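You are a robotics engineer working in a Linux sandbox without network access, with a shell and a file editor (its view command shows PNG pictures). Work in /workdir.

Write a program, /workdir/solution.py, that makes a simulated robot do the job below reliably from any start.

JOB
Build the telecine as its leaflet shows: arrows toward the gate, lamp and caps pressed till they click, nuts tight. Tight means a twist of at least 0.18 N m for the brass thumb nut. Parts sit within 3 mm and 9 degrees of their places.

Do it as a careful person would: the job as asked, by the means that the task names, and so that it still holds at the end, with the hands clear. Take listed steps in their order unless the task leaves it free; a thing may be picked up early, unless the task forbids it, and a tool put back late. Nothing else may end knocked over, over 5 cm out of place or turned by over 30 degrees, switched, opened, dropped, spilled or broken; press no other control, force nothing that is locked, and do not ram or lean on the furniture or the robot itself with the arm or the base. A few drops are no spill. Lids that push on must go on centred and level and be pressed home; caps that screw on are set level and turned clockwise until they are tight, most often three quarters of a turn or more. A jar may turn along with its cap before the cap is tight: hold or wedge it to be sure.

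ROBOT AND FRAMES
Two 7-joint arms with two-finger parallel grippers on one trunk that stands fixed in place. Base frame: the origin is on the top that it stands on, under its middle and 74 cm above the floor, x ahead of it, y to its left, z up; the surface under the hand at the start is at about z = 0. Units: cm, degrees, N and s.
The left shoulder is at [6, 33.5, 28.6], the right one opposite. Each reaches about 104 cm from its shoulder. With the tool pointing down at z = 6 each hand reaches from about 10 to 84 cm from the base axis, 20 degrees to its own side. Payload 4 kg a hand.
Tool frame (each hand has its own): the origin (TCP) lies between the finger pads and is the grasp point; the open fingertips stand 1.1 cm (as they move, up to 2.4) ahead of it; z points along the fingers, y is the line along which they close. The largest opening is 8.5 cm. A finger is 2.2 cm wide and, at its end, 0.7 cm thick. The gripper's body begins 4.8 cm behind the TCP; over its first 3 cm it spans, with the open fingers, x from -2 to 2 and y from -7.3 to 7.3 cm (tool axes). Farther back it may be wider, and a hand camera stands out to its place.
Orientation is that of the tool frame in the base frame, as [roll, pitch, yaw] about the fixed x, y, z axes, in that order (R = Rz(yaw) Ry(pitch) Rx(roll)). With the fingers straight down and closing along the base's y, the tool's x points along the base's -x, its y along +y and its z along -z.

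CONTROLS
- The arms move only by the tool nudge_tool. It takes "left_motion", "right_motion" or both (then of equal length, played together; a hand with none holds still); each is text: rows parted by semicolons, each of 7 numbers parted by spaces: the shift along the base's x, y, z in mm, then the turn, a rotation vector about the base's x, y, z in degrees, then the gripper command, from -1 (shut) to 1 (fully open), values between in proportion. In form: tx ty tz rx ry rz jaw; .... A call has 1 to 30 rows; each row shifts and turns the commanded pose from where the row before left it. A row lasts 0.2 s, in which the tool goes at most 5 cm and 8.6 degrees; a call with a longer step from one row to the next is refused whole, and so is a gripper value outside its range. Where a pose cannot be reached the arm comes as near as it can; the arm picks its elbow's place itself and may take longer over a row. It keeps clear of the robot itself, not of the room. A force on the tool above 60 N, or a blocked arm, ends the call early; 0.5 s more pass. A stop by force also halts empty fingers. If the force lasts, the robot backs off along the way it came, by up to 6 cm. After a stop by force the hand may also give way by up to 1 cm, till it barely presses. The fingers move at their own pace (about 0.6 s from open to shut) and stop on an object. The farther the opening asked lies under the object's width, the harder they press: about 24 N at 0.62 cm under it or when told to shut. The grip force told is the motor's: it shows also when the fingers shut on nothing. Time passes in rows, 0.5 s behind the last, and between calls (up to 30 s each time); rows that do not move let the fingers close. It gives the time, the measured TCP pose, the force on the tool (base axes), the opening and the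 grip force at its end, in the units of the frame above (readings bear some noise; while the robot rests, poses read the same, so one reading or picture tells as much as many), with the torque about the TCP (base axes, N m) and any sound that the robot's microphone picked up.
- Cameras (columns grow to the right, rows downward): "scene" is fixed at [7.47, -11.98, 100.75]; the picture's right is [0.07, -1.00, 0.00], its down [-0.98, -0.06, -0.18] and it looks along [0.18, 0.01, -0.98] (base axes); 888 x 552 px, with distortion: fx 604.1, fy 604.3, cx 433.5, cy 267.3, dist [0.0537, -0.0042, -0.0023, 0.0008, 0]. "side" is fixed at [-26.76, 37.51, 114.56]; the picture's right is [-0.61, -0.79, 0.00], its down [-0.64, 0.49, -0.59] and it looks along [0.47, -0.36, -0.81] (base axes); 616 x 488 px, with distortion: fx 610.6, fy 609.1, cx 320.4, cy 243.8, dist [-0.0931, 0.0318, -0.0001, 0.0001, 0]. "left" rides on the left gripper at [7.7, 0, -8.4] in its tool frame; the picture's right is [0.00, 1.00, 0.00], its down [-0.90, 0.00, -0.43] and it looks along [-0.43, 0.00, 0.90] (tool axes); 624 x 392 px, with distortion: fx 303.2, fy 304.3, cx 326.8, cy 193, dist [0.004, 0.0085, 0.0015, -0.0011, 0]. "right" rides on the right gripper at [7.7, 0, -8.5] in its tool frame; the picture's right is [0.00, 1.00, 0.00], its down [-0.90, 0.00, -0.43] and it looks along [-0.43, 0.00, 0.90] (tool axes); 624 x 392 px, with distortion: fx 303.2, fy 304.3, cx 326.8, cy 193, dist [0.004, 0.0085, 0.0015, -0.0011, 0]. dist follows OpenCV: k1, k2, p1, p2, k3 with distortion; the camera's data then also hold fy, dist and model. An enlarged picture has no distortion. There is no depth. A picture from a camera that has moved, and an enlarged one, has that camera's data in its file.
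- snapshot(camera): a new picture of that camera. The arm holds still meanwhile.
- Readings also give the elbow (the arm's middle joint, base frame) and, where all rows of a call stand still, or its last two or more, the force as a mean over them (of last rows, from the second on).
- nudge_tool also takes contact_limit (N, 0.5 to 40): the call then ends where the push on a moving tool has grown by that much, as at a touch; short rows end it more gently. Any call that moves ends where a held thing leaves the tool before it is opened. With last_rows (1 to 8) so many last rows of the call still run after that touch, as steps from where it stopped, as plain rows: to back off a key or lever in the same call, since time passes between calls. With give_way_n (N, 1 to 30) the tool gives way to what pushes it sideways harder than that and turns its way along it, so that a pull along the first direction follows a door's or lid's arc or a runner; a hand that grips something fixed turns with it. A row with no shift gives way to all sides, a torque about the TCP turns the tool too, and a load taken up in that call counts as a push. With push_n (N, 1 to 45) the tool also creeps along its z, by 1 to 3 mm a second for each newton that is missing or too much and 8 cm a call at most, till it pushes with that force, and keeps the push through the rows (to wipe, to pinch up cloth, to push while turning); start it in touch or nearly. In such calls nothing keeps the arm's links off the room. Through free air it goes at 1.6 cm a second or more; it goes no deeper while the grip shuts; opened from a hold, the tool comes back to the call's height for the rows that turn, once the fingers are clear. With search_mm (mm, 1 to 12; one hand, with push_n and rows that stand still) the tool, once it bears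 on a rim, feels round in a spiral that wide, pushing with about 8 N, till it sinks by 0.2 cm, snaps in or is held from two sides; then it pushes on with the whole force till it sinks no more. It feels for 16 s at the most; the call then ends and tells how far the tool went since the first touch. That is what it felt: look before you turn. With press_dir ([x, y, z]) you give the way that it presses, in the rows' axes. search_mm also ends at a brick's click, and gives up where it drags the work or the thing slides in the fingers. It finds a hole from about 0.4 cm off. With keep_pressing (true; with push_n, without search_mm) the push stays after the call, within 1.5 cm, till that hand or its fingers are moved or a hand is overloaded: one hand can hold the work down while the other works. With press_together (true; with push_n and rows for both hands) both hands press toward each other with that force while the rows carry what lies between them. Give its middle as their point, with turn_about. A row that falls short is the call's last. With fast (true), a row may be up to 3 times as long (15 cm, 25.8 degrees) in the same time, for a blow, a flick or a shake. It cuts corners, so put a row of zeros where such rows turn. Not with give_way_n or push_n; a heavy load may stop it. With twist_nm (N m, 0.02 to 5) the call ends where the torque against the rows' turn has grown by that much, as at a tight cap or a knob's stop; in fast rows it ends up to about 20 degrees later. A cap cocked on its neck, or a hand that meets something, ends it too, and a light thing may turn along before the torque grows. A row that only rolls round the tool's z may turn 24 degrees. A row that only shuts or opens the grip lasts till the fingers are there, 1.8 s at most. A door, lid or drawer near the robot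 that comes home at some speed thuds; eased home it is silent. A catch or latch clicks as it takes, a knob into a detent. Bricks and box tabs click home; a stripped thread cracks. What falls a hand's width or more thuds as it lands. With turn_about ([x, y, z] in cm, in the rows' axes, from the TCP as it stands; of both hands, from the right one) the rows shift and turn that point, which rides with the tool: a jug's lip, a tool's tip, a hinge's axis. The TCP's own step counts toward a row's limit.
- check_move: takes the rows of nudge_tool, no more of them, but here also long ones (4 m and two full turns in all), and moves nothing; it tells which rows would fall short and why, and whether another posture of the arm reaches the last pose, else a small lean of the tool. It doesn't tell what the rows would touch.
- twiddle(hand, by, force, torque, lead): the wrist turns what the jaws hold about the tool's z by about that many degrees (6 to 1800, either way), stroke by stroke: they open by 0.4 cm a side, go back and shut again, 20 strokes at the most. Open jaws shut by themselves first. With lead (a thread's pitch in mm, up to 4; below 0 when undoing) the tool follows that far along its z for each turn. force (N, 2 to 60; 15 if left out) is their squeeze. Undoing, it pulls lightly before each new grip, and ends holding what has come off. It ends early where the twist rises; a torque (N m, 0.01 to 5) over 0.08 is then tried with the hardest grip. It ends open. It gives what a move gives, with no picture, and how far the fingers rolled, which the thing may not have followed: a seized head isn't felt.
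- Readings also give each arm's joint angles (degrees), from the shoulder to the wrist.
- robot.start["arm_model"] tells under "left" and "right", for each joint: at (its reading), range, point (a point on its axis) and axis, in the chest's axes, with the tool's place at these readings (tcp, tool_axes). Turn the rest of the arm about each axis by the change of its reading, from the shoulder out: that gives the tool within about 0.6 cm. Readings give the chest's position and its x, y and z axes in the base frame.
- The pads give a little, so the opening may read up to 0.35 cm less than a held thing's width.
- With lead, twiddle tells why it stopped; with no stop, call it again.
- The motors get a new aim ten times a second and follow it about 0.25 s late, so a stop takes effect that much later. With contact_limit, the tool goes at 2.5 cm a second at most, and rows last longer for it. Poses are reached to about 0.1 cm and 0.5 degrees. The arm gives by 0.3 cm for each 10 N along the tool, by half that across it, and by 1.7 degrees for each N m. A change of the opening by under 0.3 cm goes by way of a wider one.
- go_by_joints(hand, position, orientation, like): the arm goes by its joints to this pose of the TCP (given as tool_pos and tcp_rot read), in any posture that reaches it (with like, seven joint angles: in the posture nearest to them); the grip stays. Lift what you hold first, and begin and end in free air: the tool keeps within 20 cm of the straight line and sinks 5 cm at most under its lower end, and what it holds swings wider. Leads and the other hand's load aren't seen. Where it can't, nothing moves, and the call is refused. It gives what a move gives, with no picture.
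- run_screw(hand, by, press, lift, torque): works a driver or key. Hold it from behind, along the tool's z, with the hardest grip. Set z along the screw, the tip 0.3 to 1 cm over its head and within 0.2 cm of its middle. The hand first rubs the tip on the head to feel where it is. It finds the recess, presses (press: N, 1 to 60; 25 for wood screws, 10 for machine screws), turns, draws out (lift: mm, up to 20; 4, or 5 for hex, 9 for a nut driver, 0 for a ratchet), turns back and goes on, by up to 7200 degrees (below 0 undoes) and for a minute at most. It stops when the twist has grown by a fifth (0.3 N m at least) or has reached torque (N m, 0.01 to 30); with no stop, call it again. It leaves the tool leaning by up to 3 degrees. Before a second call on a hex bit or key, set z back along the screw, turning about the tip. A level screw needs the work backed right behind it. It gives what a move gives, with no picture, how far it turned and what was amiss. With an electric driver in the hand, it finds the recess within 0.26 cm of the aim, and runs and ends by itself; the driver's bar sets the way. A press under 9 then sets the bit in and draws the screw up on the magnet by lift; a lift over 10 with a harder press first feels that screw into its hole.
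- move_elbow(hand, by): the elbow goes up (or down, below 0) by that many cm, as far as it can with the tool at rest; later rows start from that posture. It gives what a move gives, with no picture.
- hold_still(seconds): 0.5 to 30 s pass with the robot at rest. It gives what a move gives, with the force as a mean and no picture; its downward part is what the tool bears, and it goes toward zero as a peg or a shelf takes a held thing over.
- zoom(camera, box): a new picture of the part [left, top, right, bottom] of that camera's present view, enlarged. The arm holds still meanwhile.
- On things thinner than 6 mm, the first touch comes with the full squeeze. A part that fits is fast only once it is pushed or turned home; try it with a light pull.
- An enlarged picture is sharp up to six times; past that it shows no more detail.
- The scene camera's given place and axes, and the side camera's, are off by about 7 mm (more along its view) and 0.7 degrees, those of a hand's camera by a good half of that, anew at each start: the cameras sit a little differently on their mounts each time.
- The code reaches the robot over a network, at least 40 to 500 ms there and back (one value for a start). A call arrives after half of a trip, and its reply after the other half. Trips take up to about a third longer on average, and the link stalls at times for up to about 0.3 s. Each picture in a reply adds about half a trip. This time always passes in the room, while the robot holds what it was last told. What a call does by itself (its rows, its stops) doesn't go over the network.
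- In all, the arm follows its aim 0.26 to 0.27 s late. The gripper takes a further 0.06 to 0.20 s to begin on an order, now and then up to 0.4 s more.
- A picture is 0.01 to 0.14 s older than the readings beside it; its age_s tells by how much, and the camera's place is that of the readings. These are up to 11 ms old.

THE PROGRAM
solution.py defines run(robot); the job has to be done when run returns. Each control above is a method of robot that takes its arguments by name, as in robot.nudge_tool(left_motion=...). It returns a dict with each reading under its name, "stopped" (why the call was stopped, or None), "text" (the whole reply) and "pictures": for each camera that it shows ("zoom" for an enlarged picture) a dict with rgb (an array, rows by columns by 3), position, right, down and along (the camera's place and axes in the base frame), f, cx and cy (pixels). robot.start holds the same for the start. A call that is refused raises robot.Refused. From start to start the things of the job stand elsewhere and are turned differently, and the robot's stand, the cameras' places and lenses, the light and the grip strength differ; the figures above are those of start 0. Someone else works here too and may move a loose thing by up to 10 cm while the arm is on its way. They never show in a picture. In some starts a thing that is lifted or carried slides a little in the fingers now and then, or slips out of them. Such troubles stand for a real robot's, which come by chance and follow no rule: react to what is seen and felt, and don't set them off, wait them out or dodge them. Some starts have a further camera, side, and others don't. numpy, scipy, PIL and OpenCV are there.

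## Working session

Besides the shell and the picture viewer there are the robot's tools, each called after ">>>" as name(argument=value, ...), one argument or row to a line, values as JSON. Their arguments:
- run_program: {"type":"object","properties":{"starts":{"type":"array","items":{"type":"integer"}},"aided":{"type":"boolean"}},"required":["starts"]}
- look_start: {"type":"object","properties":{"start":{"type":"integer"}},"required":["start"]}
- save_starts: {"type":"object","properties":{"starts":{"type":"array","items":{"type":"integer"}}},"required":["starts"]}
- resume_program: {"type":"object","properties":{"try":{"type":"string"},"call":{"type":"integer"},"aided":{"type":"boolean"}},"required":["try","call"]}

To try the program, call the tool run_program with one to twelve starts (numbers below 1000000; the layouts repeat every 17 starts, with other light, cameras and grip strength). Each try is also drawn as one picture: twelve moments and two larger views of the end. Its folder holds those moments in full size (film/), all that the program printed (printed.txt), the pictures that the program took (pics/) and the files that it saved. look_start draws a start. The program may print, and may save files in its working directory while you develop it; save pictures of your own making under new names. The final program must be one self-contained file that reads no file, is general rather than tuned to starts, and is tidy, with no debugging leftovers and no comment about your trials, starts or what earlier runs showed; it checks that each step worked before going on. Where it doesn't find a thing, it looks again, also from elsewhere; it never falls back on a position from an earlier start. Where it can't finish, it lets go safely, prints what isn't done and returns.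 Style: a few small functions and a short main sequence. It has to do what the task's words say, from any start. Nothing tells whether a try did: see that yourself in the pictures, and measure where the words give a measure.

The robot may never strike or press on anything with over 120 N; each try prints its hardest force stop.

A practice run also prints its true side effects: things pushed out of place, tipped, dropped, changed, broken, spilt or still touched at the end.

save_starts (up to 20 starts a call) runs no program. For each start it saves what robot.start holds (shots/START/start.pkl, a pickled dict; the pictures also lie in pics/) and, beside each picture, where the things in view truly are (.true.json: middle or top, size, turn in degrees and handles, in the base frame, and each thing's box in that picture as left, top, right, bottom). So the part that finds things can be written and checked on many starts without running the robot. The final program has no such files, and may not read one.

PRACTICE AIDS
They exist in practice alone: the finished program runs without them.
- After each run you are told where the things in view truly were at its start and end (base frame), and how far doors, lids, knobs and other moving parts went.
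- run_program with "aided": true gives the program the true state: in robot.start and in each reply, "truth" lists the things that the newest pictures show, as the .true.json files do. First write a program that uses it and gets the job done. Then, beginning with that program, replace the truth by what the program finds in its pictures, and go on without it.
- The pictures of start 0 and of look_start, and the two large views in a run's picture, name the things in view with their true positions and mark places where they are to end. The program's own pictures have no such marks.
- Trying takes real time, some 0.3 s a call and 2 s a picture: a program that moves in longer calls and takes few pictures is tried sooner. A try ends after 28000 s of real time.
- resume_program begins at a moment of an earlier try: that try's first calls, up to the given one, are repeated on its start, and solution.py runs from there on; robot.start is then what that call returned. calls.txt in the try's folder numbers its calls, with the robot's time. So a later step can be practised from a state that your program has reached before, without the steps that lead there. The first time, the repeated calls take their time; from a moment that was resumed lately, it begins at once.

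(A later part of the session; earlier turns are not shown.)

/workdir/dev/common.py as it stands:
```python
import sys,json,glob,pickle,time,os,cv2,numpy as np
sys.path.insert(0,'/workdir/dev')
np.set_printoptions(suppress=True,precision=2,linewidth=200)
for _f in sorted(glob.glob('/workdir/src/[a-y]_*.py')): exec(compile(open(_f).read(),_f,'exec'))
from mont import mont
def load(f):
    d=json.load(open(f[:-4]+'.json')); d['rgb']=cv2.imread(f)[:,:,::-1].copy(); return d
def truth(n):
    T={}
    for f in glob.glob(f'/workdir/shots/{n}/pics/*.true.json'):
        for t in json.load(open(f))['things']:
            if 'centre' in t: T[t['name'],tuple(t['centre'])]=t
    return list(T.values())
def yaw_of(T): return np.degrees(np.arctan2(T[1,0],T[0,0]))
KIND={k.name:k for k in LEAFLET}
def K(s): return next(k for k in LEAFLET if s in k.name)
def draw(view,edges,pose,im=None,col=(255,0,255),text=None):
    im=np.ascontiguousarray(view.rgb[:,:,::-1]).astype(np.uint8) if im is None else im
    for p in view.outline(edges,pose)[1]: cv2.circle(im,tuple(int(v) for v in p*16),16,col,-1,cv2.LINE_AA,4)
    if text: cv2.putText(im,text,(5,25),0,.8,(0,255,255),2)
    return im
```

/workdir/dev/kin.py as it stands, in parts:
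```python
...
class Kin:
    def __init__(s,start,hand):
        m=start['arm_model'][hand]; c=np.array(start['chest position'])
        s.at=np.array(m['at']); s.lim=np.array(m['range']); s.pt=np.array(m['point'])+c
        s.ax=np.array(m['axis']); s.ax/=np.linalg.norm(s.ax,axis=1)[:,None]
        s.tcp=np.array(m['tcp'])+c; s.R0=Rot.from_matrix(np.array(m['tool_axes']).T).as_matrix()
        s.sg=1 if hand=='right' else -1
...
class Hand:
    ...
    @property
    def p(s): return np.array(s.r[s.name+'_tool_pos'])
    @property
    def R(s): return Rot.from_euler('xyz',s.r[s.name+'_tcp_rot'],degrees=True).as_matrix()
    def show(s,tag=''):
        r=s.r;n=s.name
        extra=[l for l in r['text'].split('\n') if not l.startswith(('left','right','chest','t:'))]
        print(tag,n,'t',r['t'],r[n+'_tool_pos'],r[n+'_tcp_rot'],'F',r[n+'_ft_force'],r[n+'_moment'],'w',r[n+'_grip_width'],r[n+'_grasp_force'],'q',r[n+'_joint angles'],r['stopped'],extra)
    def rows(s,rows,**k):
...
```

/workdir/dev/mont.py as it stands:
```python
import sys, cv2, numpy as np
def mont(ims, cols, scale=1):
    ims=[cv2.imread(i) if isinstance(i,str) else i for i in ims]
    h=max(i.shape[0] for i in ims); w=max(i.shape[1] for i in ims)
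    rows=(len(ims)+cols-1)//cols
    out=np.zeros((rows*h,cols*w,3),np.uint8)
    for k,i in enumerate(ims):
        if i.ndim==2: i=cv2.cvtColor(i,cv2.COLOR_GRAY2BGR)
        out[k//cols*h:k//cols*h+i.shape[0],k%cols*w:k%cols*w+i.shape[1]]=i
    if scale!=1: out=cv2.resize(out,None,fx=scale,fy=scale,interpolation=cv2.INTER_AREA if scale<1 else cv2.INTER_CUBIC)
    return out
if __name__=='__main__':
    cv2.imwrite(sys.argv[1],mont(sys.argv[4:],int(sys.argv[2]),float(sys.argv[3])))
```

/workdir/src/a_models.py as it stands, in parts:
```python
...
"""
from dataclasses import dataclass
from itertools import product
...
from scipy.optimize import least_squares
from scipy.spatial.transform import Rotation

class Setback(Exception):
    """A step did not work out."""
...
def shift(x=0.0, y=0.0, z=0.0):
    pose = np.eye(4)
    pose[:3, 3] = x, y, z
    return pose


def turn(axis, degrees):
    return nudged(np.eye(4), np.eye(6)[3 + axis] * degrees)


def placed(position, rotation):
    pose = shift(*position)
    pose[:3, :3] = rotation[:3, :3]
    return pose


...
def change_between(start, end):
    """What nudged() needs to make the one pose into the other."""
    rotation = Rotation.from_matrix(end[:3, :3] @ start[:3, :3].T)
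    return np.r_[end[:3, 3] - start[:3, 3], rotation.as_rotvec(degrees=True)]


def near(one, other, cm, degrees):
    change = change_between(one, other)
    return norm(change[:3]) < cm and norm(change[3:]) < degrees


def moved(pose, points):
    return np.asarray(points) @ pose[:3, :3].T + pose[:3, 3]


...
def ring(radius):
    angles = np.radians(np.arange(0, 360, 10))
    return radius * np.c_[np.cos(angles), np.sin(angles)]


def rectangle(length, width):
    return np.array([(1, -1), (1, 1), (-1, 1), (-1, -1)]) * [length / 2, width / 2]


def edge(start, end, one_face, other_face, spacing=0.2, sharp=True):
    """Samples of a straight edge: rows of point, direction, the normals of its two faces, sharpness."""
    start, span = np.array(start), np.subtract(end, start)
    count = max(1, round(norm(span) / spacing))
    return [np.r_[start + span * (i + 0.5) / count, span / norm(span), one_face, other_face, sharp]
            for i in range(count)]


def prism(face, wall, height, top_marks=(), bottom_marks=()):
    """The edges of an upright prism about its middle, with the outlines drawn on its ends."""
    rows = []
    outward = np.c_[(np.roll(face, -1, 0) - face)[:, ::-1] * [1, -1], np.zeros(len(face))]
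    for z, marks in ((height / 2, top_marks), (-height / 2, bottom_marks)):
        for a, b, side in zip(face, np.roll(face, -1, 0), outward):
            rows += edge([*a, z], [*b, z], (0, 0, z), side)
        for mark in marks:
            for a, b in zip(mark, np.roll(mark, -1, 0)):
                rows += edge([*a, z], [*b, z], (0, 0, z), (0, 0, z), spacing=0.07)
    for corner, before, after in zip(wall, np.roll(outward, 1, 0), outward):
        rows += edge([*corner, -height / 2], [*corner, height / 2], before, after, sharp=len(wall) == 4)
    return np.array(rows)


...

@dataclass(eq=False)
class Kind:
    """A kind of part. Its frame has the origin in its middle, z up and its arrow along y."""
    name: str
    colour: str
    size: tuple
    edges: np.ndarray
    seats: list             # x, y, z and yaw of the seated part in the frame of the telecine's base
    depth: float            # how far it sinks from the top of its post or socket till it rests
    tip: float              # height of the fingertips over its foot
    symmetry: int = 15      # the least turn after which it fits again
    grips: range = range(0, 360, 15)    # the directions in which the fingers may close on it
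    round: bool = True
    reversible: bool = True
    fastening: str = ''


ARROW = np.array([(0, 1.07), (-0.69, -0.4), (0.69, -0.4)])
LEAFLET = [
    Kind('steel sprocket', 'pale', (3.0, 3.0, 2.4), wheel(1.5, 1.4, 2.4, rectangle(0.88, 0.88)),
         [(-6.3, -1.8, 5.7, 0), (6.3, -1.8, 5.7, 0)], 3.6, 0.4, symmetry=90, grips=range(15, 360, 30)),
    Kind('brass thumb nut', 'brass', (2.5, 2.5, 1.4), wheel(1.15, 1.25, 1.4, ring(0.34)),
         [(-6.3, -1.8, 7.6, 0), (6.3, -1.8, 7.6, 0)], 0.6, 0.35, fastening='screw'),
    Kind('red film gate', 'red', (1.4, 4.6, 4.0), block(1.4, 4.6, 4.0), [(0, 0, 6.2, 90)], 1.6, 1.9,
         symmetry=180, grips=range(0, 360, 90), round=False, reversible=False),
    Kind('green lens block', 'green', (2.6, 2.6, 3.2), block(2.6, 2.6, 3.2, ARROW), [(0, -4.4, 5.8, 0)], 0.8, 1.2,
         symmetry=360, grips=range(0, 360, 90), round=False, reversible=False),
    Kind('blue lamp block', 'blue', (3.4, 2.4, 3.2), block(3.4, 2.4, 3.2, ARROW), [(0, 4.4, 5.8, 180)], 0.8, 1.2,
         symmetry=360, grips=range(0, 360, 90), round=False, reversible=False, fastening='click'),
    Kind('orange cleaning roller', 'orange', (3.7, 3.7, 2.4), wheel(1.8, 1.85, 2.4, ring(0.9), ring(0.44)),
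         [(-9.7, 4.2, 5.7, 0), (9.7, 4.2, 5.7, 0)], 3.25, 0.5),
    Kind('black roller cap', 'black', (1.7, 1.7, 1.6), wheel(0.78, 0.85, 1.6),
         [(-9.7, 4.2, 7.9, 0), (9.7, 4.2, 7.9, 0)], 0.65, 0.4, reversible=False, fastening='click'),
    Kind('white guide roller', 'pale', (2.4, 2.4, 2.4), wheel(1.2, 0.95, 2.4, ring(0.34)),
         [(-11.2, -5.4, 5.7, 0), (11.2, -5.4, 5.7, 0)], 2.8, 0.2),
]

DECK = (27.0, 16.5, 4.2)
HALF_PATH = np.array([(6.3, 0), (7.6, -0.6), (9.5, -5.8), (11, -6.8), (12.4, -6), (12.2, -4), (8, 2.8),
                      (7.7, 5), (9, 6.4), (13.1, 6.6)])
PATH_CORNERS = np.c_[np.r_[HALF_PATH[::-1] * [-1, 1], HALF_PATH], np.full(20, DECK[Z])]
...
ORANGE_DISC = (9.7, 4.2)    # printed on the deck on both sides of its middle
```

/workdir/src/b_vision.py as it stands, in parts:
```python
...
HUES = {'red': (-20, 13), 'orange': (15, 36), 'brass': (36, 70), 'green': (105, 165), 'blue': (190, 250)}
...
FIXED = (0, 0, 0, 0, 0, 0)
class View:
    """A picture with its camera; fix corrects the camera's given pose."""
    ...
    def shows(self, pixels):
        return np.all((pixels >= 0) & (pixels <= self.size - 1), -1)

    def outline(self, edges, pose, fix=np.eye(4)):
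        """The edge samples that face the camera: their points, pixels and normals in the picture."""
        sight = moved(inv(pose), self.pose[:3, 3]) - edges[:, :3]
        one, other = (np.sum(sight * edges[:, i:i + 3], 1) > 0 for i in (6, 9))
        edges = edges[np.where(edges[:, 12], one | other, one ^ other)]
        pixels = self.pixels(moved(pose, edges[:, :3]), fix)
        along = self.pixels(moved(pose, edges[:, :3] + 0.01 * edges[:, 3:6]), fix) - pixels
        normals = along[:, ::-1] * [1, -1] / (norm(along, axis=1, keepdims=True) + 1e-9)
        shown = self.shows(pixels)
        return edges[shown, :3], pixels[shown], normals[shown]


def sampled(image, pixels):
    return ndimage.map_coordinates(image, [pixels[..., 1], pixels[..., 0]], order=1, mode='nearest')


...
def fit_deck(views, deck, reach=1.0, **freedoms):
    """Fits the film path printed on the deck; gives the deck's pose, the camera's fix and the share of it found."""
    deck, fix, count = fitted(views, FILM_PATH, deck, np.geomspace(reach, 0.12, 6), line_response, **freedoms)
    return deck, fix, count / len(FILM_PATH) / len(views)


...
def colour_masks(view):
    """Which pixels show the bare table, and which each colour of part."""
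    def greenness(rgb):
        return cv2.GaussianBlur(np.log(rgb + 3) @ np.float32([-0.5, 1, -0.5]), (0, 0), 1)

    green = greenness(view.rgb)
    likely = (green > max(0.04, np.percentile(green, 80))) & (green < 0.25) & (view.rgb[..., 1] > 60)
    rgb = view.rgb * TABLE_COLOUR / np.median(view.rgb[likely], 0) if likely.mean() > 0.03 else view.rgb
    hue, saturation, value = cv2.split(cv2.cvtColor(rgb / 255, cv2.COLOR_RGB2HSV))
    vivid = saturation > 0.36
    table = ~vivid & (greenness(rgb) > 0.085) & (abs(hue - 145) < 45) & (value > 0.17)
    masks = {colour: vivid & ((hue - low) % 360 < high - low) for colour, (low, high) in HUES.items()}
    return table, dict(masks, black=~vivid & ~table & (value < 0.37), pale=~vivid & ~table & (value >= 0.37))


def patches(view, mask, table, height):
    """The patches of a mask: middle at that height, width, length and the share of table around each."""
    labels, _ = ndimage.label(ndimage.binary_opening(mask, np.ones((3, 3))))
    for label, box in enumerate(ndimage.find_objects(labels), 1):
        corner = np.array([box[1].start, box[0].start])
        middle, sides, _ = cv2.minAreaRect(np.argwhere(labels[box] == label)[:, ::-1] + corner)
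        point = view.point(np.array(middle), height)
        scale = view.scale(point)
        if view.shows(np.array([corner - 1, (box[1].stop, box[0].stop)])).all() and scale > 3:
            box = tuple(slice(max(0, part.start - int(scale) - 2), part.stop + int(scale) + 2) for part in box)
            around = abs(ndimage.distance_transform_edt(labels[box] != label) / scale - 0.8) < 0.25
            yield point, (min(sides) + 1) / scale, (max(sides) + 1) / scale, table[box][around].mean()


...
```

```bash
cd /workdir && python3 - <<'EOF'
s=open('src/a_models.py').read()
a=s.index('def prism('); b=s.index('@dataclass(eq=False)')
s=s[:a]+'''def prism(face, wall, bottom, top):
    """The edges of an upright prism: the rims of its two faces and the lines along its wall."""
    following = np.roll(face, -1, 0)
    outward = np.c_[(following - face)[:, ::-1] * [1, -1], np.zeros(len(face))]
    rows = []
    for a, b, corner, side, before in zip(face, following, wall, outward, np.roll(outward, 1, 0)):
        rows += edge([*a, top], [*b, top], (0, 0, 1), side) + edge([*a, bottom], [*b, bottom], (0, 0, -1), side)
        rows += edge([*corner, bottom], [*corner, top], before, side, sharp=len(wall) == 4)
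    return rows


def block(length, width, height):
    """The edges of a block, which look a little smaller for being rounded."""
    face = rectangle(length - 0.07, width - 0.07)
    return prism(face, face, 0.03 - height / 2, height / 2 - 0.03)


def mark(corners, distance, *sides, spacing=0.07):
    """The edges of a shape on those sides of a part, at that distance from its middle."""
    rows = []
    for side in sides:
        points = moved(side, np.c_[corners, np.full(len(corners), distance)])
        for a, b in zip(points, np.roll(points, -1, 0)):
            rows += edge(a, b, side[:3, Z], side[:3, Z], spacing)
    return rows


@dataclass(eq=False)
class Kind:
    """A kind of part. Its frame has the origin in its middle, z up and its arrow along y."""
    name: str
    colour: str
    size: tuple
    edges: list
    seats: list             # x, y, z and yaw of the seated part in the frame of the deck
    depth: float            # from the top of its post or socket down to its seat
    tip: float              # height of the fingertips over its foot
    shade: float = 0.5      # its usual brightness
    symmetry: int = 15      # the least turn after which it fits again
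    grips: range = range(0, 360, 15)    # the directions in which the fingers may close on it
    round: bool = True
    reversible: bool = False
    fastening: str = ''


TOP, BOTTOM = np.eye(4), turn(X, 180)
RIGHT, FRONT, LEFT = (turn(Z, yaw) @ turn(X, 90) for yaw in (90, 180, 270))
ARROW = mark([(0, 1.07), (-0.69, -0.4), (0.69, -0.4)], 1.6, TOP)
SQUARE = dict(grips=range(0, 360, 90), round=False)
LEAFLET = [
    Kind('steel sprocket', 'plain', (3.0, 3.0, 2.4),
         prism(ring(1.5), ring(1.4), -1.2, 1.2) + mark(rectangle(0.88, 0.88), 1.2, TOP, BOTTOM),
         [(-6.3, -1.8, 5.7, 0), (6.3, -1.8, 5.7, 0)], depth=3.6, tip=0.4, shade=0.7, symmetry=90,
         grips=range(15, 360, 30), reversible=True),
    Kind('brass thumb nut', 'brass', (2.5, 2.5, 1.4),
         prism(ring(1.15), ring(1.25), -0.4, 0.7) + mark(ring(0.34), 0.7, TOP, BOTTOM),
         [(-6.3, -1.8, 7.6, 0), (6.3, -1.8, 7.6, 0)], depth=1.2, tip=0.35, fastening='screw'),
    Kind('red film gate', 'red', (1.4, 4.6, 4.0),
         block(1.35, 4.6, 4.0) + mark(rectangle(1.2, 0.9) - [0, 0.55], 0.67, RIGHT, LEFT),
         [(0, 0, 6.2, 90)], depth=1.6, tip=1.9, symmetry=180, **SQUARE),
    Kind('green lens block', 'green', (2.6, 2.6, 3.2), block(2.6, 2.6, 3.2) + ARROW,
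         [(0, -4.4, 5.8, 0)], depth=0.8, tip=1.2, symmetry=360, **SQUARE),
    Kind('blue lamp block', 'blue', (3.4, 2.4, 3.2), block(3.4, 2.4, 3.2) + ARROW,
         [(0, 4.4, 5.8, 180)], depth=0.8, tip=1.2, symmetry=360, fastening='click', **SQUARE),
    Kind('orange cleaning roller', 'orange', (3.7, 3.7, 2.4),
         prism(ring(1.8), ring(1.85), -1.2, 1.2) + mark(ring(0.9), 1.2, TOP, BOTTOM) + mark(ring(0.44), 1.2, TOP, BOTTOM),
         [(-9.7, 4.2, 5.7, 0), (9.7, 4.2, 5.7, 0)], depth=3.25, tip=0.5, reversible=True),
    Kind('black roller cap', 'plain', (1.7, 1.7, 1.6), prism(ring(0.78), ring(0.85), -0.8, 0.8),
         [(-9.7, 4.2, 7.9, 0), (9.7, 4.2, 7.9, 0)], depth=0.65, tip=0.4, shade=0.23, fastening='click'),
    Kind('white guide roller', 'plain', (2.4, 2.4, 2.4),
         prism(ring(1.2), ring(0.95), -1.2, 1.2) + mark(ring(0.34), 1.2, TOP, BOTTOM),
         [(-11.2, -5.4, 5.7, 0), (11.2, -5.4, 5.7, 0)], depth=2.8, tip=0.25, shade=0.95, reversible=True),
]

'''+s[s.index('DECK = '):]
open('src/a_models.py','w').write(s)
s=open('src/b_vision.py').read()
s=s.replace("""        sight = moved(inv(pose)""","""        edges = np.asarray(edges)
        sight = moved(inv(pose)""")
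s=s.replace("""    return table, dict(masks, black=~vivid & ~table & (value < 0.37), pale=~vivid & ~table & (value >= 0.37))""","""    return table, dict(masks, plain=~vivid & ~table), value""")
s=s.replace('''"""Which pixels show the bare table, and which each colour of part."""''','''"""Which pixels show the bare table, which each colour of part, and how bright they are."""''')
a=s.index('def patches(')
s=s[:a]+'''@dataclass(eq=False)
class Thing:
    """Something that a picture shows; it has a kind once a close look has told what it is."""
    colour: str
    pose: np.ndarray
    width: float
    length: float
    shade: float = 0.5
    bare: float = 1.0       # the share of bare table around it
    kind: Kind = None

    @property
    def at(self):
        return self.pose[:3, 3]


def patches(view, colour, mask, table, value, height):
    """The patches of a mask as things at that height."""
    labels, _ = ndimage.label(ndimage.binary_opening(mask, np.ones((3, 3))))
    for label, box in enumerate(ndimage.find_objects(labels), 1):
        pixels = np.argwhere(labels[box] == label)[:, ::-1] + (box[1].start, box[0].start)
        middle, sides, _ = cv2.minAreaRect(pixels)
        point = view.point(np.array(middle), height)
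        scale = view.scale(point)
        width, length = (np.sort(sides) + 1) / scale
        if scale > 3 and width > 1 and length < 9 and view.shows(pixels - 1).all() and view.shows(pixels + 1).all():
            box = tuple(slice(max(0, part.start - int(scale) - 2), part.stop + int(scale) + 2) for part in box)
            gap = ndimage.distance_transform_edt(labels[box] != label) / scale
            yield Thing(colour, shift(*point), width, length, np.percentile(value[box][gap == 0], 70),
                        table[box][abs(gap - 0.8) < 0.25].mean())


def spot_decks(view):
    """Poses of the deck that explain a pair of orange discs, with the share of the film path found; best first."""
    table, masks, value = colour_masks(view)
    discs = [disc.at[:2] for disc in patches(view, 'orange', ndimage.binary_dilation(masks['orange']), table, value, DECK[Z])
             if disc.bare < 0.4]
    found = []
    for a, b in product(discs, discs):
        if abs(norm(b - a) - 2 * ORANGE_DISC[X]) < 1.5:
            guess = shift(*(a + b) / 2) @ turn(Z, np.degrees(np.arctan2(*(b - a)[::-1]))) @ shift(y=-ORANGE_DISC[Y])
            found.append(fit_deck([view], guess, camera_freedom=(0, 0, 1, 0, 0, 0))[::2])
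    return sorted(found, key=lambda deck: -deck[1])


'''
open('src/b_vision.py','w').write(s)
EOF
cat > src/c_room.py <<'EOF'
# ---------------------------------------------------------------- what is on the table

CELL = 0.5
GRID = np.stack(np.meshgrid(np.arange(-40, 100, CELL), np.arange(-130, 130, CELL), [0]), -1)[:, :, 0]


class Table:
    """What the pictures have shown so far: the deck, the loose things and where the table is bare."""

    def __init__(self):
        self.deck = None
        self.seated = []        # the kinds and seats of the parts that are on the deck
        self.forget()

    def forget(self):
        self.things = []
        self.bare = np.zeros(GRID.shape[:2], bool)
        self.room = np.full(GRID.shape[:2], -50.0)      # distance from anything large or unseen

    def deck_mask(self, view):
        mask = np.zeros(view.rgb.shape[:2], np.uint8)
        if self.deck is not None:
            corners = [(*corner, z) for grown, z in ((0.6, 0), (0.6, DECK[Z]), (-2.5, 8))
                       for corner in rectangle(DECK[X] + grown, DECK[Y] + grown)]
            between = np.concatenate([np.linspace(a, b, 8) for a, b in product(corners, corners)])
            cv2.fillConvexPoly(mask, cv2.convexHull(np.int32(view.pixels(moved(self.deck, between)).round())), 1)
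        return mask > 0

    def take_in(self, view):
        """Adds what a picture shows and drops the things in whose place it shows bare table."""
        table, masks, value = colour_masks(view)
        deck = self.deck_mask(view)
        seen = [thing for colour, mask in masks.items() for thing in patches(view, colour, mask & ~deck, table | deck, value, 1.4)
                if thing.bare > 0.7]
        wide_open = ndimage.binary_erosion(table, iterations=2)
        for thing in list(self.things):
            again = [new for new in seen if new.colour == thing.colour and norm(new.at[:2] - thing.at[:2]) < 2.2]
            if sampled(wide_open, view.pixels(thing.at[None])) or (again and not thing.kind):
                self.things.remove(thing)
            elif again:
                seen.remove(again[0])
        self.things += seen
        points = GRID.reshape(-1, 3)
        pixels = view.pixels(points)
        shown = view.shows(pixels) & (view.scale(points) > 3)
        self.bare |= (shown & sampled(ndimage.binary_dilation(wide_open) | deck, pixels)).reshape(self.bare.shape)
        large = ndimage.distance_transform_edt(~self.bare, CELL) > 4
        self.room = ndimage.distance_transform_edt(~large, CELL) - ndimage.distance_transform_edt(large, CELL) - 4

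    def room_at(self, points):
        return sampled(self.room, (points - GRID[0, 0])[..., :2] / CELL)

    def seat_pose(self, seat):
        return self.deck @ shift(*seat[:3]) @ turn(Z, seat[3])

    def solids(self, without=None):
        """All that stands on the table but one thing or seat, as boxes with rounded corners."""
        def solid(pose, size, rounded):
            half = np.divide(size, 2)
            top = pose[Z, 3] + abs(pose[Z, :3]) @ half
            if abs(pose[Z, Z]) < 0.9:
                return [*pose[:2, 3], 1, 0, 0, 0, norm(np.sort(half)[1:]), top]
            return [*pose[:2, 3], *pose[:2, X], *half[:2] * (not rounded), half[X] * rounded, top]

        boxes = [solid(thing.pose, thing.kind.size, thing.kind.round) if thing.kind else
                 solid(thing.pose, (thing.length, thing.length, min(thing.length, 5)), True)
                 for thing in self.things if thing is not without]
        if self.deck is not None:
            boxes.append(solid(self.deck @ shift(z=DECK[Z] / 2), DECK, False))
            for kind in LEAFLET:
                for seat in kind.seats:
                    if (kind, seat) in self.seated and seat is not without:
                        boxes.append(solid(self.seat_pose(seat), kind.size, kind.round))
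                    elif kind.reversible:
                        top = kind.depth - kind.size[Z] / 2
                        boxes.append(solid(self.seat_pose(seat) @ shift(z=top), (0.8, 0.8, 0), True))
        return np.reshape(boxes, (-1, 8))

    def gaps(self, balls, solids):
        """How far each ball is from the solids."""
        x, y, cos, sin, half_x, half_y, radius, top = solids.T
        dx, dy = balls[:, :1] - x, balls[:, 1:2] - y
        beside = np.hypot((abs(dx * cos + dy * sin) - half_x).clip(0), (abs(dy * cos - dx * sin) - half_y).clip(0))
        return np.hypot((beside - radius).clip(0), (balls[:, 2:3] - top).clip(0)).min(1, initial=50) - balls[:, 3]

    def headroom(self, balls):
        """How far each ball is from large or unseen things, which are taken to rise steeply."""
        return np.maximum(self.room_at(balls[:, :3]) + (balls[:, Z] - 3).clip(0) / 4, balls[:, Z] - 38) - balls[:, 3]


EOF
cat > dev/t_things.py <<'EOF'
exec(open('/workdir/dev/common.py').read())
import collections
ST=collections.defaultdict(list); ims=[]
for n in sorted(int(x) for x in os.listdir('shots')):
    pic=load(f'shots/{n}/pics/000_scene.png'); v=View(pic,np.eye(4)); T=truth(n%17)+truth(n); b=[t for t in T if t['name']=='telecine base'][-1]
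    T=list({(t['name'],round(t['centre'][0]/2),round(t['centre'][1]/2)):t for t in T}.values())
    d,s=spot_decks(v)[0]
    tb=Table(); tb.deck=shift(*b['centre'][:2])@turn(Z,b['yaw'])
    fix=inv(v.pose)@shift(*(tb.deck-d)[:3,3])@v.pose
    fix=fix@fit_deck([View(pic,fix)],tb.deck,freedom=FIXED,camera_freedom=(.7,)*6)[1]
    v=View(pic,fix); t0=time.time(); tb.take_in(v); dt=time.time()-t0
    miss=[];used=set();err=[]
    for t in T:
        c=[x for x in tb.things if norm(x.at[:2]-t['centre'][:2])<2 and (t['name'] not in KIND or x.colour==KIND[t['name']].colour)]
        if c: used.add(c[0]); ST[t['name']].append([c[0].width,c[0].length,c[0].shade,c[0].bare,norm(c[0].at[:2]-t['centre'][:2])])
        elif t['name'] in KIND: miss.append((t['name'],t['centre'][:2]))
    print(n,round(dt,1),len(tb.things),'MISS',miss,'EXTRA',[(x.colour,*np.r_[x.at[:2],x.width,x.length,x.shade,x.bare].round(1).tolist()) for x in tb.things if x not in used and x.length<5.5])
    if n in(2,9,12,13,14,20):
        table,masks,_=colour_masks(v); im=np.ascontiguousarray(v.rgb[:,:,::-1]).astype(np.uint8); im[table]=im[table]*[.5,1.2,.5]; im[tb.deck_mask(v)]//=2
        for x in tb.things: cv2.circle(im,tuple(int(a) for a in v.pixels(x.at)),18,(255,0,255),1)
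        ims.append(im)
cv2.imwrite('view/a.png',mont(ims,3,.7))
for k,v in ST.items(): print(k,len(v),*np.percentile(v,[0,10,50,90,100],axis=0).T)
EOF
python3 dev/t_things.py
```

```text
0 0.3 16 MISS [] EXTRA []
1 0.3 16 MISS [] EXTRA []
2 0.3 14 MISS [] EXTRA []
3 0.2 15 MISS [('blue lamp block', [5.9, -43.5])] EXTRA []
4 0.2 13 MISS [('black roller cap', [48.1, -23.3]), ('blue lamp block', [22.0, -49.1])] EXTRA []
5 0.2 15 MISS [] EXTRA []
6 0.2 14 MISS [('orange cleaning roller', [15.7, -35.0])] EXTRA []
7 0.2 14 MISS [('white guide roller', [19.2, 3.5]), ('orange cleaning roller', [19.3, -31.0]), ('steel sprocket', [7.9, 13.5]), ('white guide roller', [16.4, 8.7]), ('orange cleaning roller', [45.9, -23.0]), ('steel sprocket', [21.8, 21.4]), ('red film gate', [33.9, 2.2]), ('green lens block', [29.5, -29.7]), ('black roller cap', [24.6, 5.4]), ('brass thumb nut', [43.5, 16.0]), ('black roller cap', [47.4, -6.7]), ('brass thumb nut', [33.1, 12.2]), ('blue lamp block', [40.3, -34.9])] EXTRA [('red', 32.7, -6.8, 1.9, 5.2, 0.5, 1.0), ('orange', 44.4, -32.1, 4.0, 4.5, 0.7, 0.9), ('orange', 17.4, -39.9, 4.1, 4.6, 0.8, 1.0), ('brass', 42.0, 7.3, 2.5, 2.7, 0.8, 1.0), ('brass', 31.4, 3.5, 2.6, 2.7, 0.7, 1.0), ('green', 27.7, -38.9, 2.8, 3.7, 0.5, 0.9), ('blue', 39.3, -45.8, 1.1, 2.6, 0.4, 0.7), ('blue', 38.4, -43.0, 2.4, 2.8, 0.3, 0.8), ('plain', 14.7, 0.0, 2.2, 2.4, 1.0, 1.0), ('plain', 20.2, 12.8, 3.3, 3.3, 0.8, 1.0), ('plain', 6.2, 4.9, 3.0, 3.2, 0.7, 1.0)]
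8 0.2 14 MISS [('blue lamp block', [38.0, -13.3])] EXTRA []
9 0.3 16 MISS [] EXTRA []
10 0.3 16 MISS [('steel sprocket', [9.1, -2.3])] EXTRA [('red', 30.6, 78.6, 2.3, 3.8, 0.7, 1.0), ('blue', 24.6, 78.6, 2.4, 3.9, 0.6, 1.0)]
11 0.2 16 MISS [] EXTRA []
12 0.2 14 MISS [('orange cleaning roller', [21.8, -86.2]), ('blue lamp block', [29.2, -89.8])] EXTRA [('plain', 32.7, -50.6, 1.3, 3.1, 0.2, 1.0)]
13 0.2 16 MISS [] EXTRA []
14 0.2 14 MISS [] EXTRA []
15 0.2 16 MISS [] EXTRA []
16 0.2 16 MISS [] EXTRA []
17 0.2 16 MISS [] EXTRA []
18 0.2 13 MISS [('white guide roller', [51.7, 28.0]), ('red film gate', [41.4, 17.0])] EXTRA []
19 0.2 15 MISS [] EXTRA []
20 0.2 15 MISS [('blue lamp block', [5.9, -43.5])] EXTRA []
21 0.2 15 MISS [('orange cleaning roller', [8.6, -48.3])] EXTRA []
22 0.2 16 MISS [('black roller cap', [14.0, -41.9])] EXTRA [('green', 30.3, -61.2, 1.1, 1.1, 0.5, 0.8)]
23 0.3 14 MISS [('orange cleaning roller', [15.7, -35.0])] EXTRA []
24 0.3 17 MISS [] EXTRA [('blue', 40.1, -34.2, 2.6, 3.2, 0.4, 0.7)]
25 0.2 16 MISS [] EXTRA []
26 0.2 16 MISS [] EXTRA []
28 0.2 15 MISS [('orange cleaning roller', [46.0, -2.0])] EXTRA []
29 0.2 15 MISS [('orange cleaning roller', [21.8, -86.2])] EXTRA []
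30 0.3 16 MISS [] EXTRA []
31 0.3 16 MISS [] EXTRA []
32 0.3 11 MISS [('steel sprocket', [49.8, 23.3]), ('brass thumb nut', [36.1, 14.2])] EXTRA []
33 0.2 16 MISS [] EXTRA []
34 0.2 15 MISS [] EXTRA []
35 0.2 16 MISS [] EXTRA []
36 0.3 15 MISS [] EXTRA []
37 0.2 14 MISS [('green lens block', [18.8, -46.7]), ('blue lamp block', [5.9, -43.5])] EXTRA []
white guide roller 71 [2.2  2.37 2.56 2.72 2.83] [2.42 2.6  2.9  3.18 3.54] [0.73 0.85 0.98 1.09 1.15] [1. 1. 1. 1. 1.] [0.01 0.04 0.13 0.24 0.3 ]
orange cleaning roller 65 [3.49 3.9  4.04 4.19 4.27] [4.   4.14 4.33 4.55 4.76] [0.67 0.73 0.86 0.98 1.06] [0.86 0.91 0.95 0.97 0.98] [0.02 0.06 0.13 0.27 0.55]
steel sprocket 70 [2.85 3.04 3.21 3.37 3.45] [3.07 3.19 3.39 3.48 3.71] [0.55 0.63 0.81 0.95 1.11] [0.97 1.   1.   1.   1.  ] [0.02 0.07 0.2  0.39 0.58]
red film gate 35 [1.71 1.79 2.11 2.83 3.01] [4.83 4.88 5.03 5.73 6.01] [0.58 0.6  0.71 0.83 0.85] [0.86 0.89 0.97 1.   1.  ] [0.19 0.28 0.41 0.56 0.69]
green lens block 35 [2.7  2.8  2.98 3.34 3.45] [2.95 3.12 3.57 3.91 4.2 ] [0.4  0.44 0.5  0.64 0.67] [0.75 0.91 0.99 1.   1.  ] [0.02 0.11 0.24 0.36 0.42]
black roller cap 69 [1.02 1.23 1.39 1.58 1.64] [1.13 1.35 1.53 1.83 2.06] [0.18 0.22 0.27 0.34 0.37] [0.89 1.   1.   1.   1.  ] [0.01 0.05 0.14 0.35 0.55]
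brass thumb nut 71 [2.37 2.45 2.58 2.7  2.76] [2.47 2.57 2.68 2.79 2.85] [0.46 0.66 0.78 0.95 1.  ] [0.99 1.   1.   1.   1.  ] [0.01 0.07 0.19 0.38 0.48]
blue lamp block 30 [1.39 2.59 2.8  3.49 3.68] [2.39 3.87 4.12 4.52 4.57] [0.29 0.33 0.41 0.54 0.62] [0.73 0.95 0.99 1.   1.  ] [0.09 0.12 0.24 0.35 1.87]
black trackball ring 31 [5.2  5.46 5.65 5.86 5.96] [5.39 5.64 5.79 6.14 6.52] [0.23 0.27 0.28 0.31 0.32] [0.93 1.   1.   1.   1.  ] [0.05 0.16 0.36 0.56 0.58]
white trackball ring 11 [5.52 5.69 5.95 6.04 6.12] [5.9  6.01 6.14 6.23 6.31] [0.89 0.9  0.99 1.02 1.02] [1. 1. 1. 1. 1.] [0.12 0.14 0.19 0.33 0.53]
```

View /workdir/view/a.png

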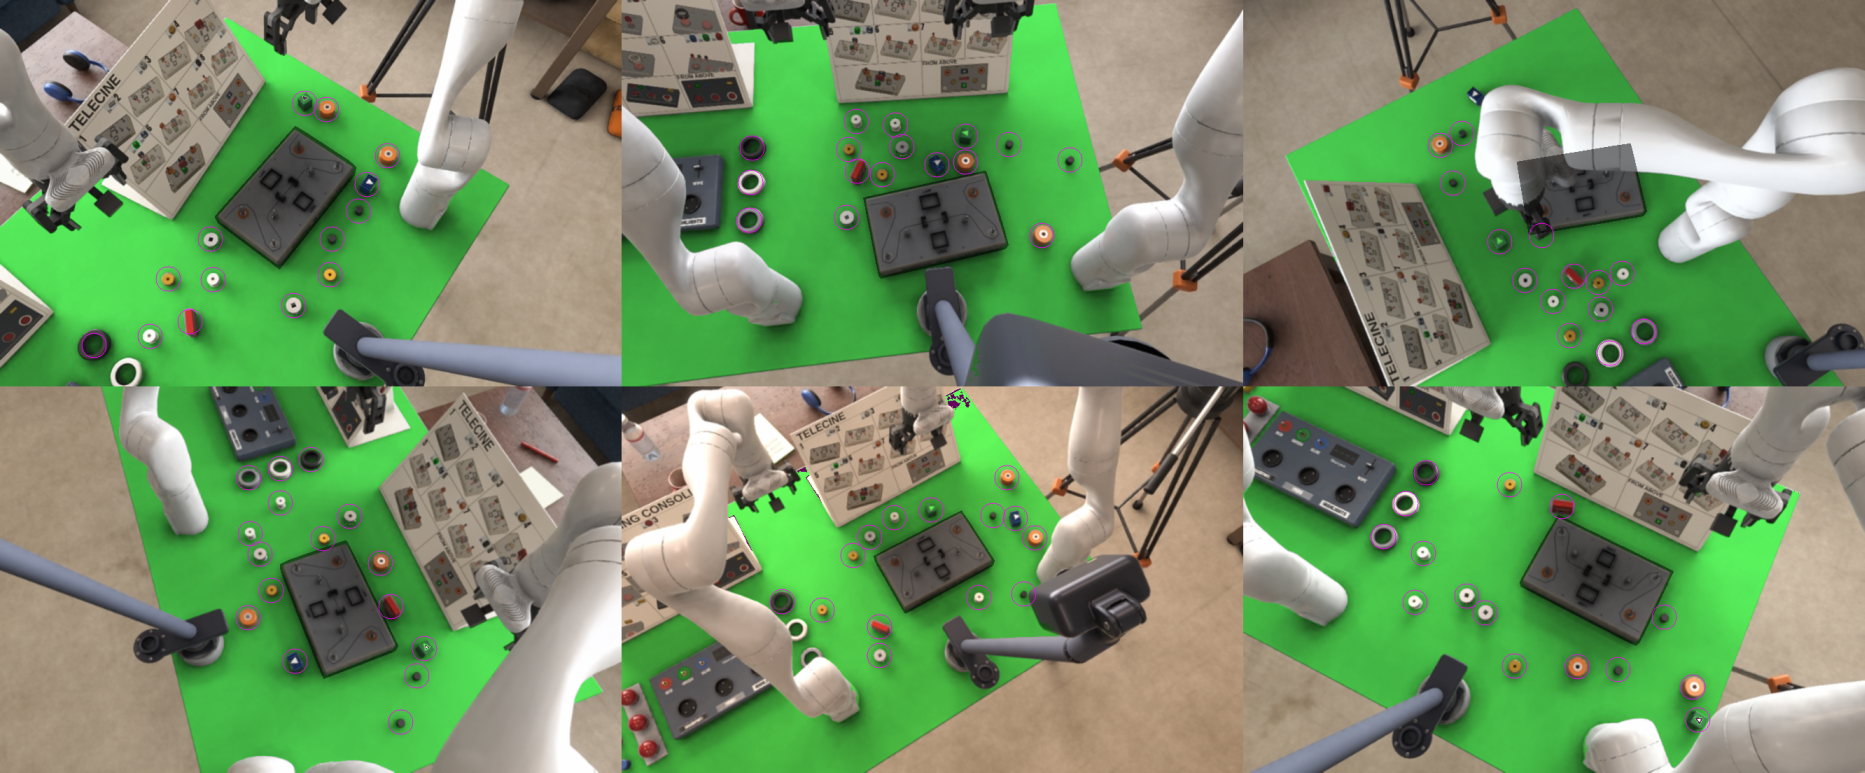

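```bash
cd /workdir && python3 - <<'EOF'
s=open('src/b_vision.py').read()
s=s.replace("""    vivid = saturation > 0.36
    table = ~vivid & (greenness(rgb) > 0.085) & (abs(hue - 145) < 45) & (value > 0.17)
    masks = {colour: vivid & ((hue - low) % 360 < high - low) for colour, (low, high) in HUES.items()}
    return table, dict(masks, plain=~vivid & ~table), value
""","""    bridge = cv2.getStructuringElement(cv2.MORPH_ELLIPSE, (int(1.3 * view.focal[0] / view.pose[Z, 3]) | 1,) * 2)
    masks = {colour: cv2.morphologyEx(np.uint8((saturation > 0.33) & ((hue - low) % 360 < high - low)),
                                      cv2.MORPH_CLOSE, bridge) > 0 for colour, (low, high) in HUES.items()}
    dull = ~np.any(list(masks.values()), 0)
    table = dull & (greenness(rgb) > 0.085) & (abs(hue - 145) < 45) & (value > 0.17)
    table &= value > 0.7 * ndimage.maximum_filter(value * table, 5)
    return table, dict(masks, plain=dull & ~table), value
""")
s=s.replace("ndimage.binary_dilation(masks['orange'])","masks['orange']")
open('src/b_vision.py','w').write(s)
s=open('src/c_room.py').read()
s=s.replace("thing.bare > 0.7","thing.bare > 0.65")
open('src/c_room.py','w').write(s)
EOF
cat > src/d_hand.py <<'EOF'
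# ---------------------------------------------------------------- the robot

UPPER_ARM, FOREARM, WRIST = 42.08, 31.43, 30.95
JOINT_LIMITS = np.array([170, 120, 170, 143.5, 170, 112, 165])
TRUNK = np.r_[np.linspace((-0.5, 0, 10, 2.5), (-16, 0, 70, 2.5), 16), np.linspace((-6, 0, 9, 3.5), (4.6, 0, 9, 3.6), 5),
              [(0, 0, 2, 6.3), (-13, 0, 80, 13)]]


def tool(yaw, tilt=0):
    """Fingers down with the camera toward yaw, then tilted so that the camera comes over them."""
    return turn(Z, yaw) @ turn(X, 180) @ turn(Y, tilt)


def fingertip(opening):
    """How far the fingertips stand ahead of the TCP."""
    return np.sqrt(5.7 ** 2 - (opening / 2 - 0.6) ** 2) - 3.3


@cache
def gripper(opening):
    """Balls (x, y, z and radius in the tool frame) that fill the hand."""
    half, tip = opening / 2, fingertip(opening)
    side = [(x * (1.1 - r), half + r, tip - back, r) for x in (-1, 0, 1)
            for back, r in ((0.38, 0.38), (1.1, 0.42), (2, 0.6), (3, 0.68))]
    side += [(0, half + 1.55, tip - 4.7, 1.5), (0, half / 2 + 3.1, -4.6, 1.8), (0, 4.5, -7, 2), (0, 1.5, -7, 2.3),
             (5, 2.5, -16, 2.8)]
    middle = [(7.8, 0, -10, 2.1), (5, 0, -11.5, 1.6), (0, 0, -11.5, 4), *((0, 0, -z, 4.8) for z in (17, 22, 27))]
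    return np.r_[side, np.multiply(side, (1, -1, 1, 1)), middle]


def apart(balls, others):
    """How far each ball is from the others."""
    return (cdist(balls[:, :3], others[:, :3]) - others[:, 3]).min(1) - balls[:, 3]


class Camera:
    """A camera with the correction of its given pose."""

    def __init__(self, robot, name):
        self.robot, self.name, self.fix, self.calibrated = robot, name, np.eye(4), False

    def snapshot(self):
        return View(self.robot.snapshot(camera=self.name)['pictures'][self.name], self.fix)

    def zoom(self, whole, point, radius):
        """An enlarged picture of a place that the snapshot shows."""
        half = np.minimum(whole.scale(point) * radius * whole.size / whole.size[1], whole.size / 2)
        middle = np.clip(whole.pixels(point), half, whole.size - half)
        box = [round(value) for value in (*middle - half, *middle + half)]
        return View(self.robot.zoom(camera=self.name, box=box)['pictures']['zoom'], self.fix)


class Hand(Camera):
    """One arm with its gripper and camera."""

    def __init__(self, robot, name):
        super().__init__(robot, name)
        self.side = 1 if name == 'left' else -1
        self.shoulder = np.add(robot.start['chest position'], [*robot.start['arm_model'][name]['point'][0][:2], 0])
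        self.column = np.linspace((*self.shoulder[:2], 2, 5.2), (*self.shoulder, 7), 8)
        self.read(robot.start)
        self.aim = self.pose        # the pose last commanded
        self.opening = 8.5          # the opening last commanded
        self.part = None            # the thing in the fingers
        self.grip = None            # the tool's pose in the frame of that thing
        self.clicked = False

    def read(self, reply):
        rotation = Rotation.from_euler('xyz', reply[self.name + '_tcp_rot'], degrees=True)
        self.pose = placed(reply[self.name + '_tool_pos'], rotation.as_matrix())
        self.joints = np.array(reply[self.name + '_joint angles'])
        self.width = reply[self.name + '_grip_width']
        for sound in re.findall('snap|click|pop', str(reply.get('heard'))):
            self.clicked = sound != 'pop'
        return reply

    def posture(self, pose):
        """The joint angles that give the pose with the elbow up, or None."""
        wrist = moved(pose, (0, 0, -WRIST)) - self.shoulder
        if not 24 < norm(wrist) < 72:
            return None
        elbow = np.arccos((wrist @ wrist - UPPER_ARM ** 2 - FOREARM ** 2) / (2 * UPPER_ARM * FOREARM))
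        lean = np.arccos(wrist[Z] / norm(wrist)) - np.arcsin(FOREARM * np.sin(elbow) / norm(wrist))
        swing, lean, elbow = np.degrees([np.arctan2(wrist[Y], wrist[X]), lean, elbow])
        rest = turn(Y, -lean - elbow) @ turn(Z, -swing) @ pose
        sign = 1 if rest[X, Z] > -0.5 * abs(rest[Y, Z]) else -1
        roll, spin = np.degrees(np.arctan2(*sign * np.array([(rest[Y, Z], -rest[Z, Y]), (rest[X, Z], rest[Z, X])])))
        bend = sign * np.degrees(np.arccos(min(rest[Z, Z], 1)))
        joints = np.array([-self.side * swing, lean, 0, elbow, self.side * roll, bend, self.side * spin])
        return joints if np.all(abs(joints) < JOINT_LIMITS) else None

    def frames(self, joints):
        """The poses of the elbow and of the tool at these joint angles."""
        q = joints * [-self.side, 1, self.side, 1, self.side, 1, self.side]
        elbow = shift(*self.shoulder) @ turn(Z, q[0]) @ turn(Y, q[1]) @ shift(z=UPPER_ARM)
        wrist = elbow @ turn(Z, q[2]) @ turn(Y, q[3]) @ shift(z=FOREARM)
        return elbow, wrist @ turn(Z, q[4]) @ turn(Y, q[5]) @ turn(Z, q[6] + 180) @ shift(z=WRIST)

    def body(self, joints, opening):
        """Balls that fill the hand and the arm at these joint angles."""
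        elbow, pose = self.frames(joints)
        hand = gripper(round(opening, 1))
        arm = np.r_[np.linspace(moved(pose, (0, 0, -WRIST)), elbow[:3, 3], 6), np.linspace(elbow[:3, 3], self.shoulder, 8)[1:5]]
        return np.r_[np.c_[moved(pose, hand[:, :3]), hand[:, 3]], np.c_[arm, np.full(len(arm), 5.5)]]

    def rows(self, changes, **options):
        jaw = min(self.opening / 4.25 - 1, 1)
        text = '; '.join(' '.join(f'{value:.4f}' for value in (*10 * row[:3], *row[3:], jaw)) for row in changes)
        reply = self.read(self.robot.nudge_tool(**{self.name + '_motion': text}, **options))
        if reply['stopped'] or 'push_n' in options:
            self.aim = self.pose
        return reply['stopped']

    def move(self, pose, step=2.5, **options):
        """Goes straight to the pose; tells why it was stopped on the way, if it was."""
        change, self.aim = change_between(self.aim, pose), pose
        count = min(30, int(max(norm(change[:3]) / step, norm(change[3:]) / 8)) + 1)
        return self.rows([change / count] * count, **options)

    def swing(self, pose):
        """Goes to the pose by the joints."""
        joints = self.posture(pose)
        angles = Rotation.from_matrix(pose[:3, :3]).as_euler('xyz', degrees=True)
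        reply = self.read(self.robot.go_by_joints(hand=self.name, position=pose[:3, 3].tolist(),
                                                  orientation=angles.tolist(), like=joints.tolist()))
        self.aim = self.pose if reply['stopped'] else pose
        if not near(self.pose, pose, 1, 3):
            raise Setback(f'the {self.name} arm did not arrive')

    def open(self, opening):
        self.opening = opening
        self.rows([np.zeros(6)])

    def push(self, newtons, cm, **options):
        """Creeps down with that force for as long as that distance takes."""
        self.rows([np.zeros(6)] * min(30, 4 + int(6 * cm)), push_n=newtons, press_dir=[0, 0, -1], **options)

    def held_pose(self):
        return self.pose @ inv(self.grip)


EOF
sed -i 's/^from dataclasses import dataclass/import re\nfrom dataclasses import dataclass\nfrom functools import cache/; s/^from scipy.spatial.transform import Rotation/from scipy.spatial.distance import cdist\nfrom scipy.spatial.transform import Rotation/' src/a_models.py
cat > dev/t_kin.py <<'EOF'
exec(open('/workdir/dev/common.py').read())
class R: pass
E=[]
for n in range(27):
    r=R(); r.start=pickle.load(open(f'shots/{n}/start.pkl','rb'))
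    for name in('left','right'):
        h=Hand(r,name); e,p=h.frames(h.joints); E.append(np.r_[change_between(p,h.pose),norm(e[:3,3]-r.start[name+'_elbow'])])
print(np.abs(E).max(0),np.abs(E).mean(0))
rng=np.random.default_rng(0); E=[]; t0=time.time()
for i in range(500):
    P=shift(*rng.uniform((10,-60,3),(55,0,30)))@tool(rng.uniform(0,360),rng.uniform(-60,60)); q=h.posture(P)
    if q is not None: E.append(change_between(P,h.frames(q)[1])); h.body(q,3)
print(len(E),np.abs(E).max(0),time.time()-t0)
EOF
python3 dev/t_kin.py; python3 dev/t_things.py | grep -v "MISS \[\] EXTRA \[\]" | cut -c1-260
```

```text
[1.53 1.56 0.93 0.1  0.11 0.15 1.43] [0.61 0.3  0.35 0.03 0.04 0.05 0.84]
355 [0. 0. 0. 0. 0. 0.] 0.3161275386810303
2 0.3 15 MISS [] EXTRA [('plain', 27.5, 16.2, 1.6, 2.9, 0.3, 0.7)]
3 0.3 15 MISS [('blue lamp block', [5.9, -43.5])] EXTRA []
4 0.3 14 MISS [('blue lamp block', [22.0, -49.1])] EXTRA []
6 0.3 16 MISS [] EXTRA [('brass', 16.2, -35.5, 3.2, 4.3, 0.8, 0.7)]
7 0.3 17 MISS [('white guide roller', [19.2, 3.5]), ('orange cleaning roller', [19.3, -31.0]), ('steel sprocket', [7.9, 13.5]), ('white guide roller', [16.4, 8.7]), ('orange cleaning roller', [45.9, -23.0]), ('steel sprocket', [21.8, 21.4]), ('red film gate', 
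10 0.3 16 MISS [('steel sprocket', [9.1, -2.3])] EXTRA [('red', 30.5, 78.6, 2.4, 3.8, 0.7, 1.0), ('blue', 24.7, 78.6, 2.5, 3.8, 0.6, 1.0)]
12 0.3 15 MISS [('orange cleaning roller', [21.8, -86.2])] EXTRA [('plain', 32.4, -50.4, 1.5, 3.8, 0.2, 1.0)]
14 0.3 14 MISS [('white guide roller', [10.5, -11.4]), ('orange cleaning roller', [37.1, -38.5]), ('steel sprocket', [41.1, 5.0]), ('white guide roller', [42.9, -3.9]), ('orange cleaning roller', [17.0, -34.4]), ('steel sprocket', [10.5, 19.0]), ('red film gat
18 0.3 13 MISS [('white guide roller', [51.7, 28.0]), ('red film gate', [41.4, 17.0])] EXTRA []
19 0.3 16 MISS [] EXTRA [('plain', 27.8, 16.1, 1.4, 2.4, 0.3, 0.7)]
20 0.3 15 MISS [('blue lamp block', [5.9, -43.5])] EXTRA []
21 0.3 15 MISS [('orange cleaning roller', [8.6, -48.3])] EXTRA []
23 0.3 14 MISS [('orange cleaning roller', [15.7, -35.0])] EXTRA []
29 0.3 15 MISS [('orange cleaning roller', [21.8, -86.2])] EXTRA []
31 0.3 17 MISS [] EXTRA [('brass', 39.1, 83.5, 1.9, 2.9, 0.8, 0.7)]
32 0.3 11 MISS [('steel sprocket', [49.8, 23.3]), ('brass thumb nut', [36.1, 14.2])] EXTRA []
37 0.3 15 MISS [('blue lamp block', [5.9, -43.5])] EXTRA []
white guide roller 69 [2.2  2.36 2.56 2.72 2.83] [2.42 2.6  2.9  3.18 3.54] [0.73 0.85 0.98 1.09 1.15] [0.85 0.99 1.   1.   1.  ] [0.01 0.04 0.14 0.24 0.3 ]
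orange cleaning roller 65 [1.81 3.89 4.06 4.18 4.23] [3.96 4.14 4.38 4.58 4.76] [0.67 0.73 0.85 0.98 1.06] [0.65 0.94 1.   1.   1.  ] [0.03 0.07 0.13 0.21 1.3 ]
steel sprocket 68 [2.85 3.06 3.22 3.36 3.45] [3.07 3.19 3.39 3.48 3.71] [0.55 0.64 0.82 0.95 1.11] [0.96 0.99 1.   1.   1.  ] [0.04 0.07 0.19 0.38 0.58]
red film gate 34 [1.77 1.84 2.2  2.87 3.04] [4.88 4.93 5.07 5.76 6.05] [0.58 0.59 0.7  0.83 0.85] [0.85 0.92 0.98 1.   1.  ] [0.13 0.27 0.42 0.55 0.65]
green lens block 35 [2.74 2.94 3.04 3.38 3.68] [3.03 3.19 3.71 4.   4.24] [0.42 0.46 0.54 0.65 0.68] [0.65 0.99 1.   1.   1.  ] [0.02 0.11 0.2  0.35 0.5 ]
black roller cap 69 [1.56 1.64 1.82 1.95 2.1 ] [1.68 1.81 2.03 2.22 2.49] [0.19 0.23 0.28 0.35 0.37] [1. 1. 1. 1. 1.] [0.04 0.18 0.29 0.4  0.54]
brass thumb nut 69 [2.37 2.49 2.63 2.75 2.85] [2.53 2.59 2.7  2.82 2.9 ] [0.46 0.65 0.78 0.95 1.  ] [0.96 1.   1.   1.   1.  ] [0.02 0.08 0.18 0.35 0.56]
blue lamp block 31 [2.59 2.68 2.86 3.54 3.73] [3.86 3.98 4.19 4.58 4.78] [0.32 0.34 0.42 0.55 0.63] [0.76 0.92 1.   1.   1.  ] [0.04 0.13 0.24 0.3  0.56]
black trackball ring 30 [5.58 5.66 5.89 6.13 6.19] [5.58 6.01 6.3  6.53 6.73] [0.23 0.27 0.29 0.31 0.32] [0.9 1.  1.  1.  1. ] [0.2  0.26 0.46 0.63 0.7 ]
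white trackball ring 11 [5.52 5.69 5.95 6.04 6.12] [5.9  6.01 6.14 6.23 6.31] [0.89 0.9  0.99 1.02 1.02] [0.99 1.   1.   1.   1.  ] [0.12 0.14 0.19 0.33 0.53]
```

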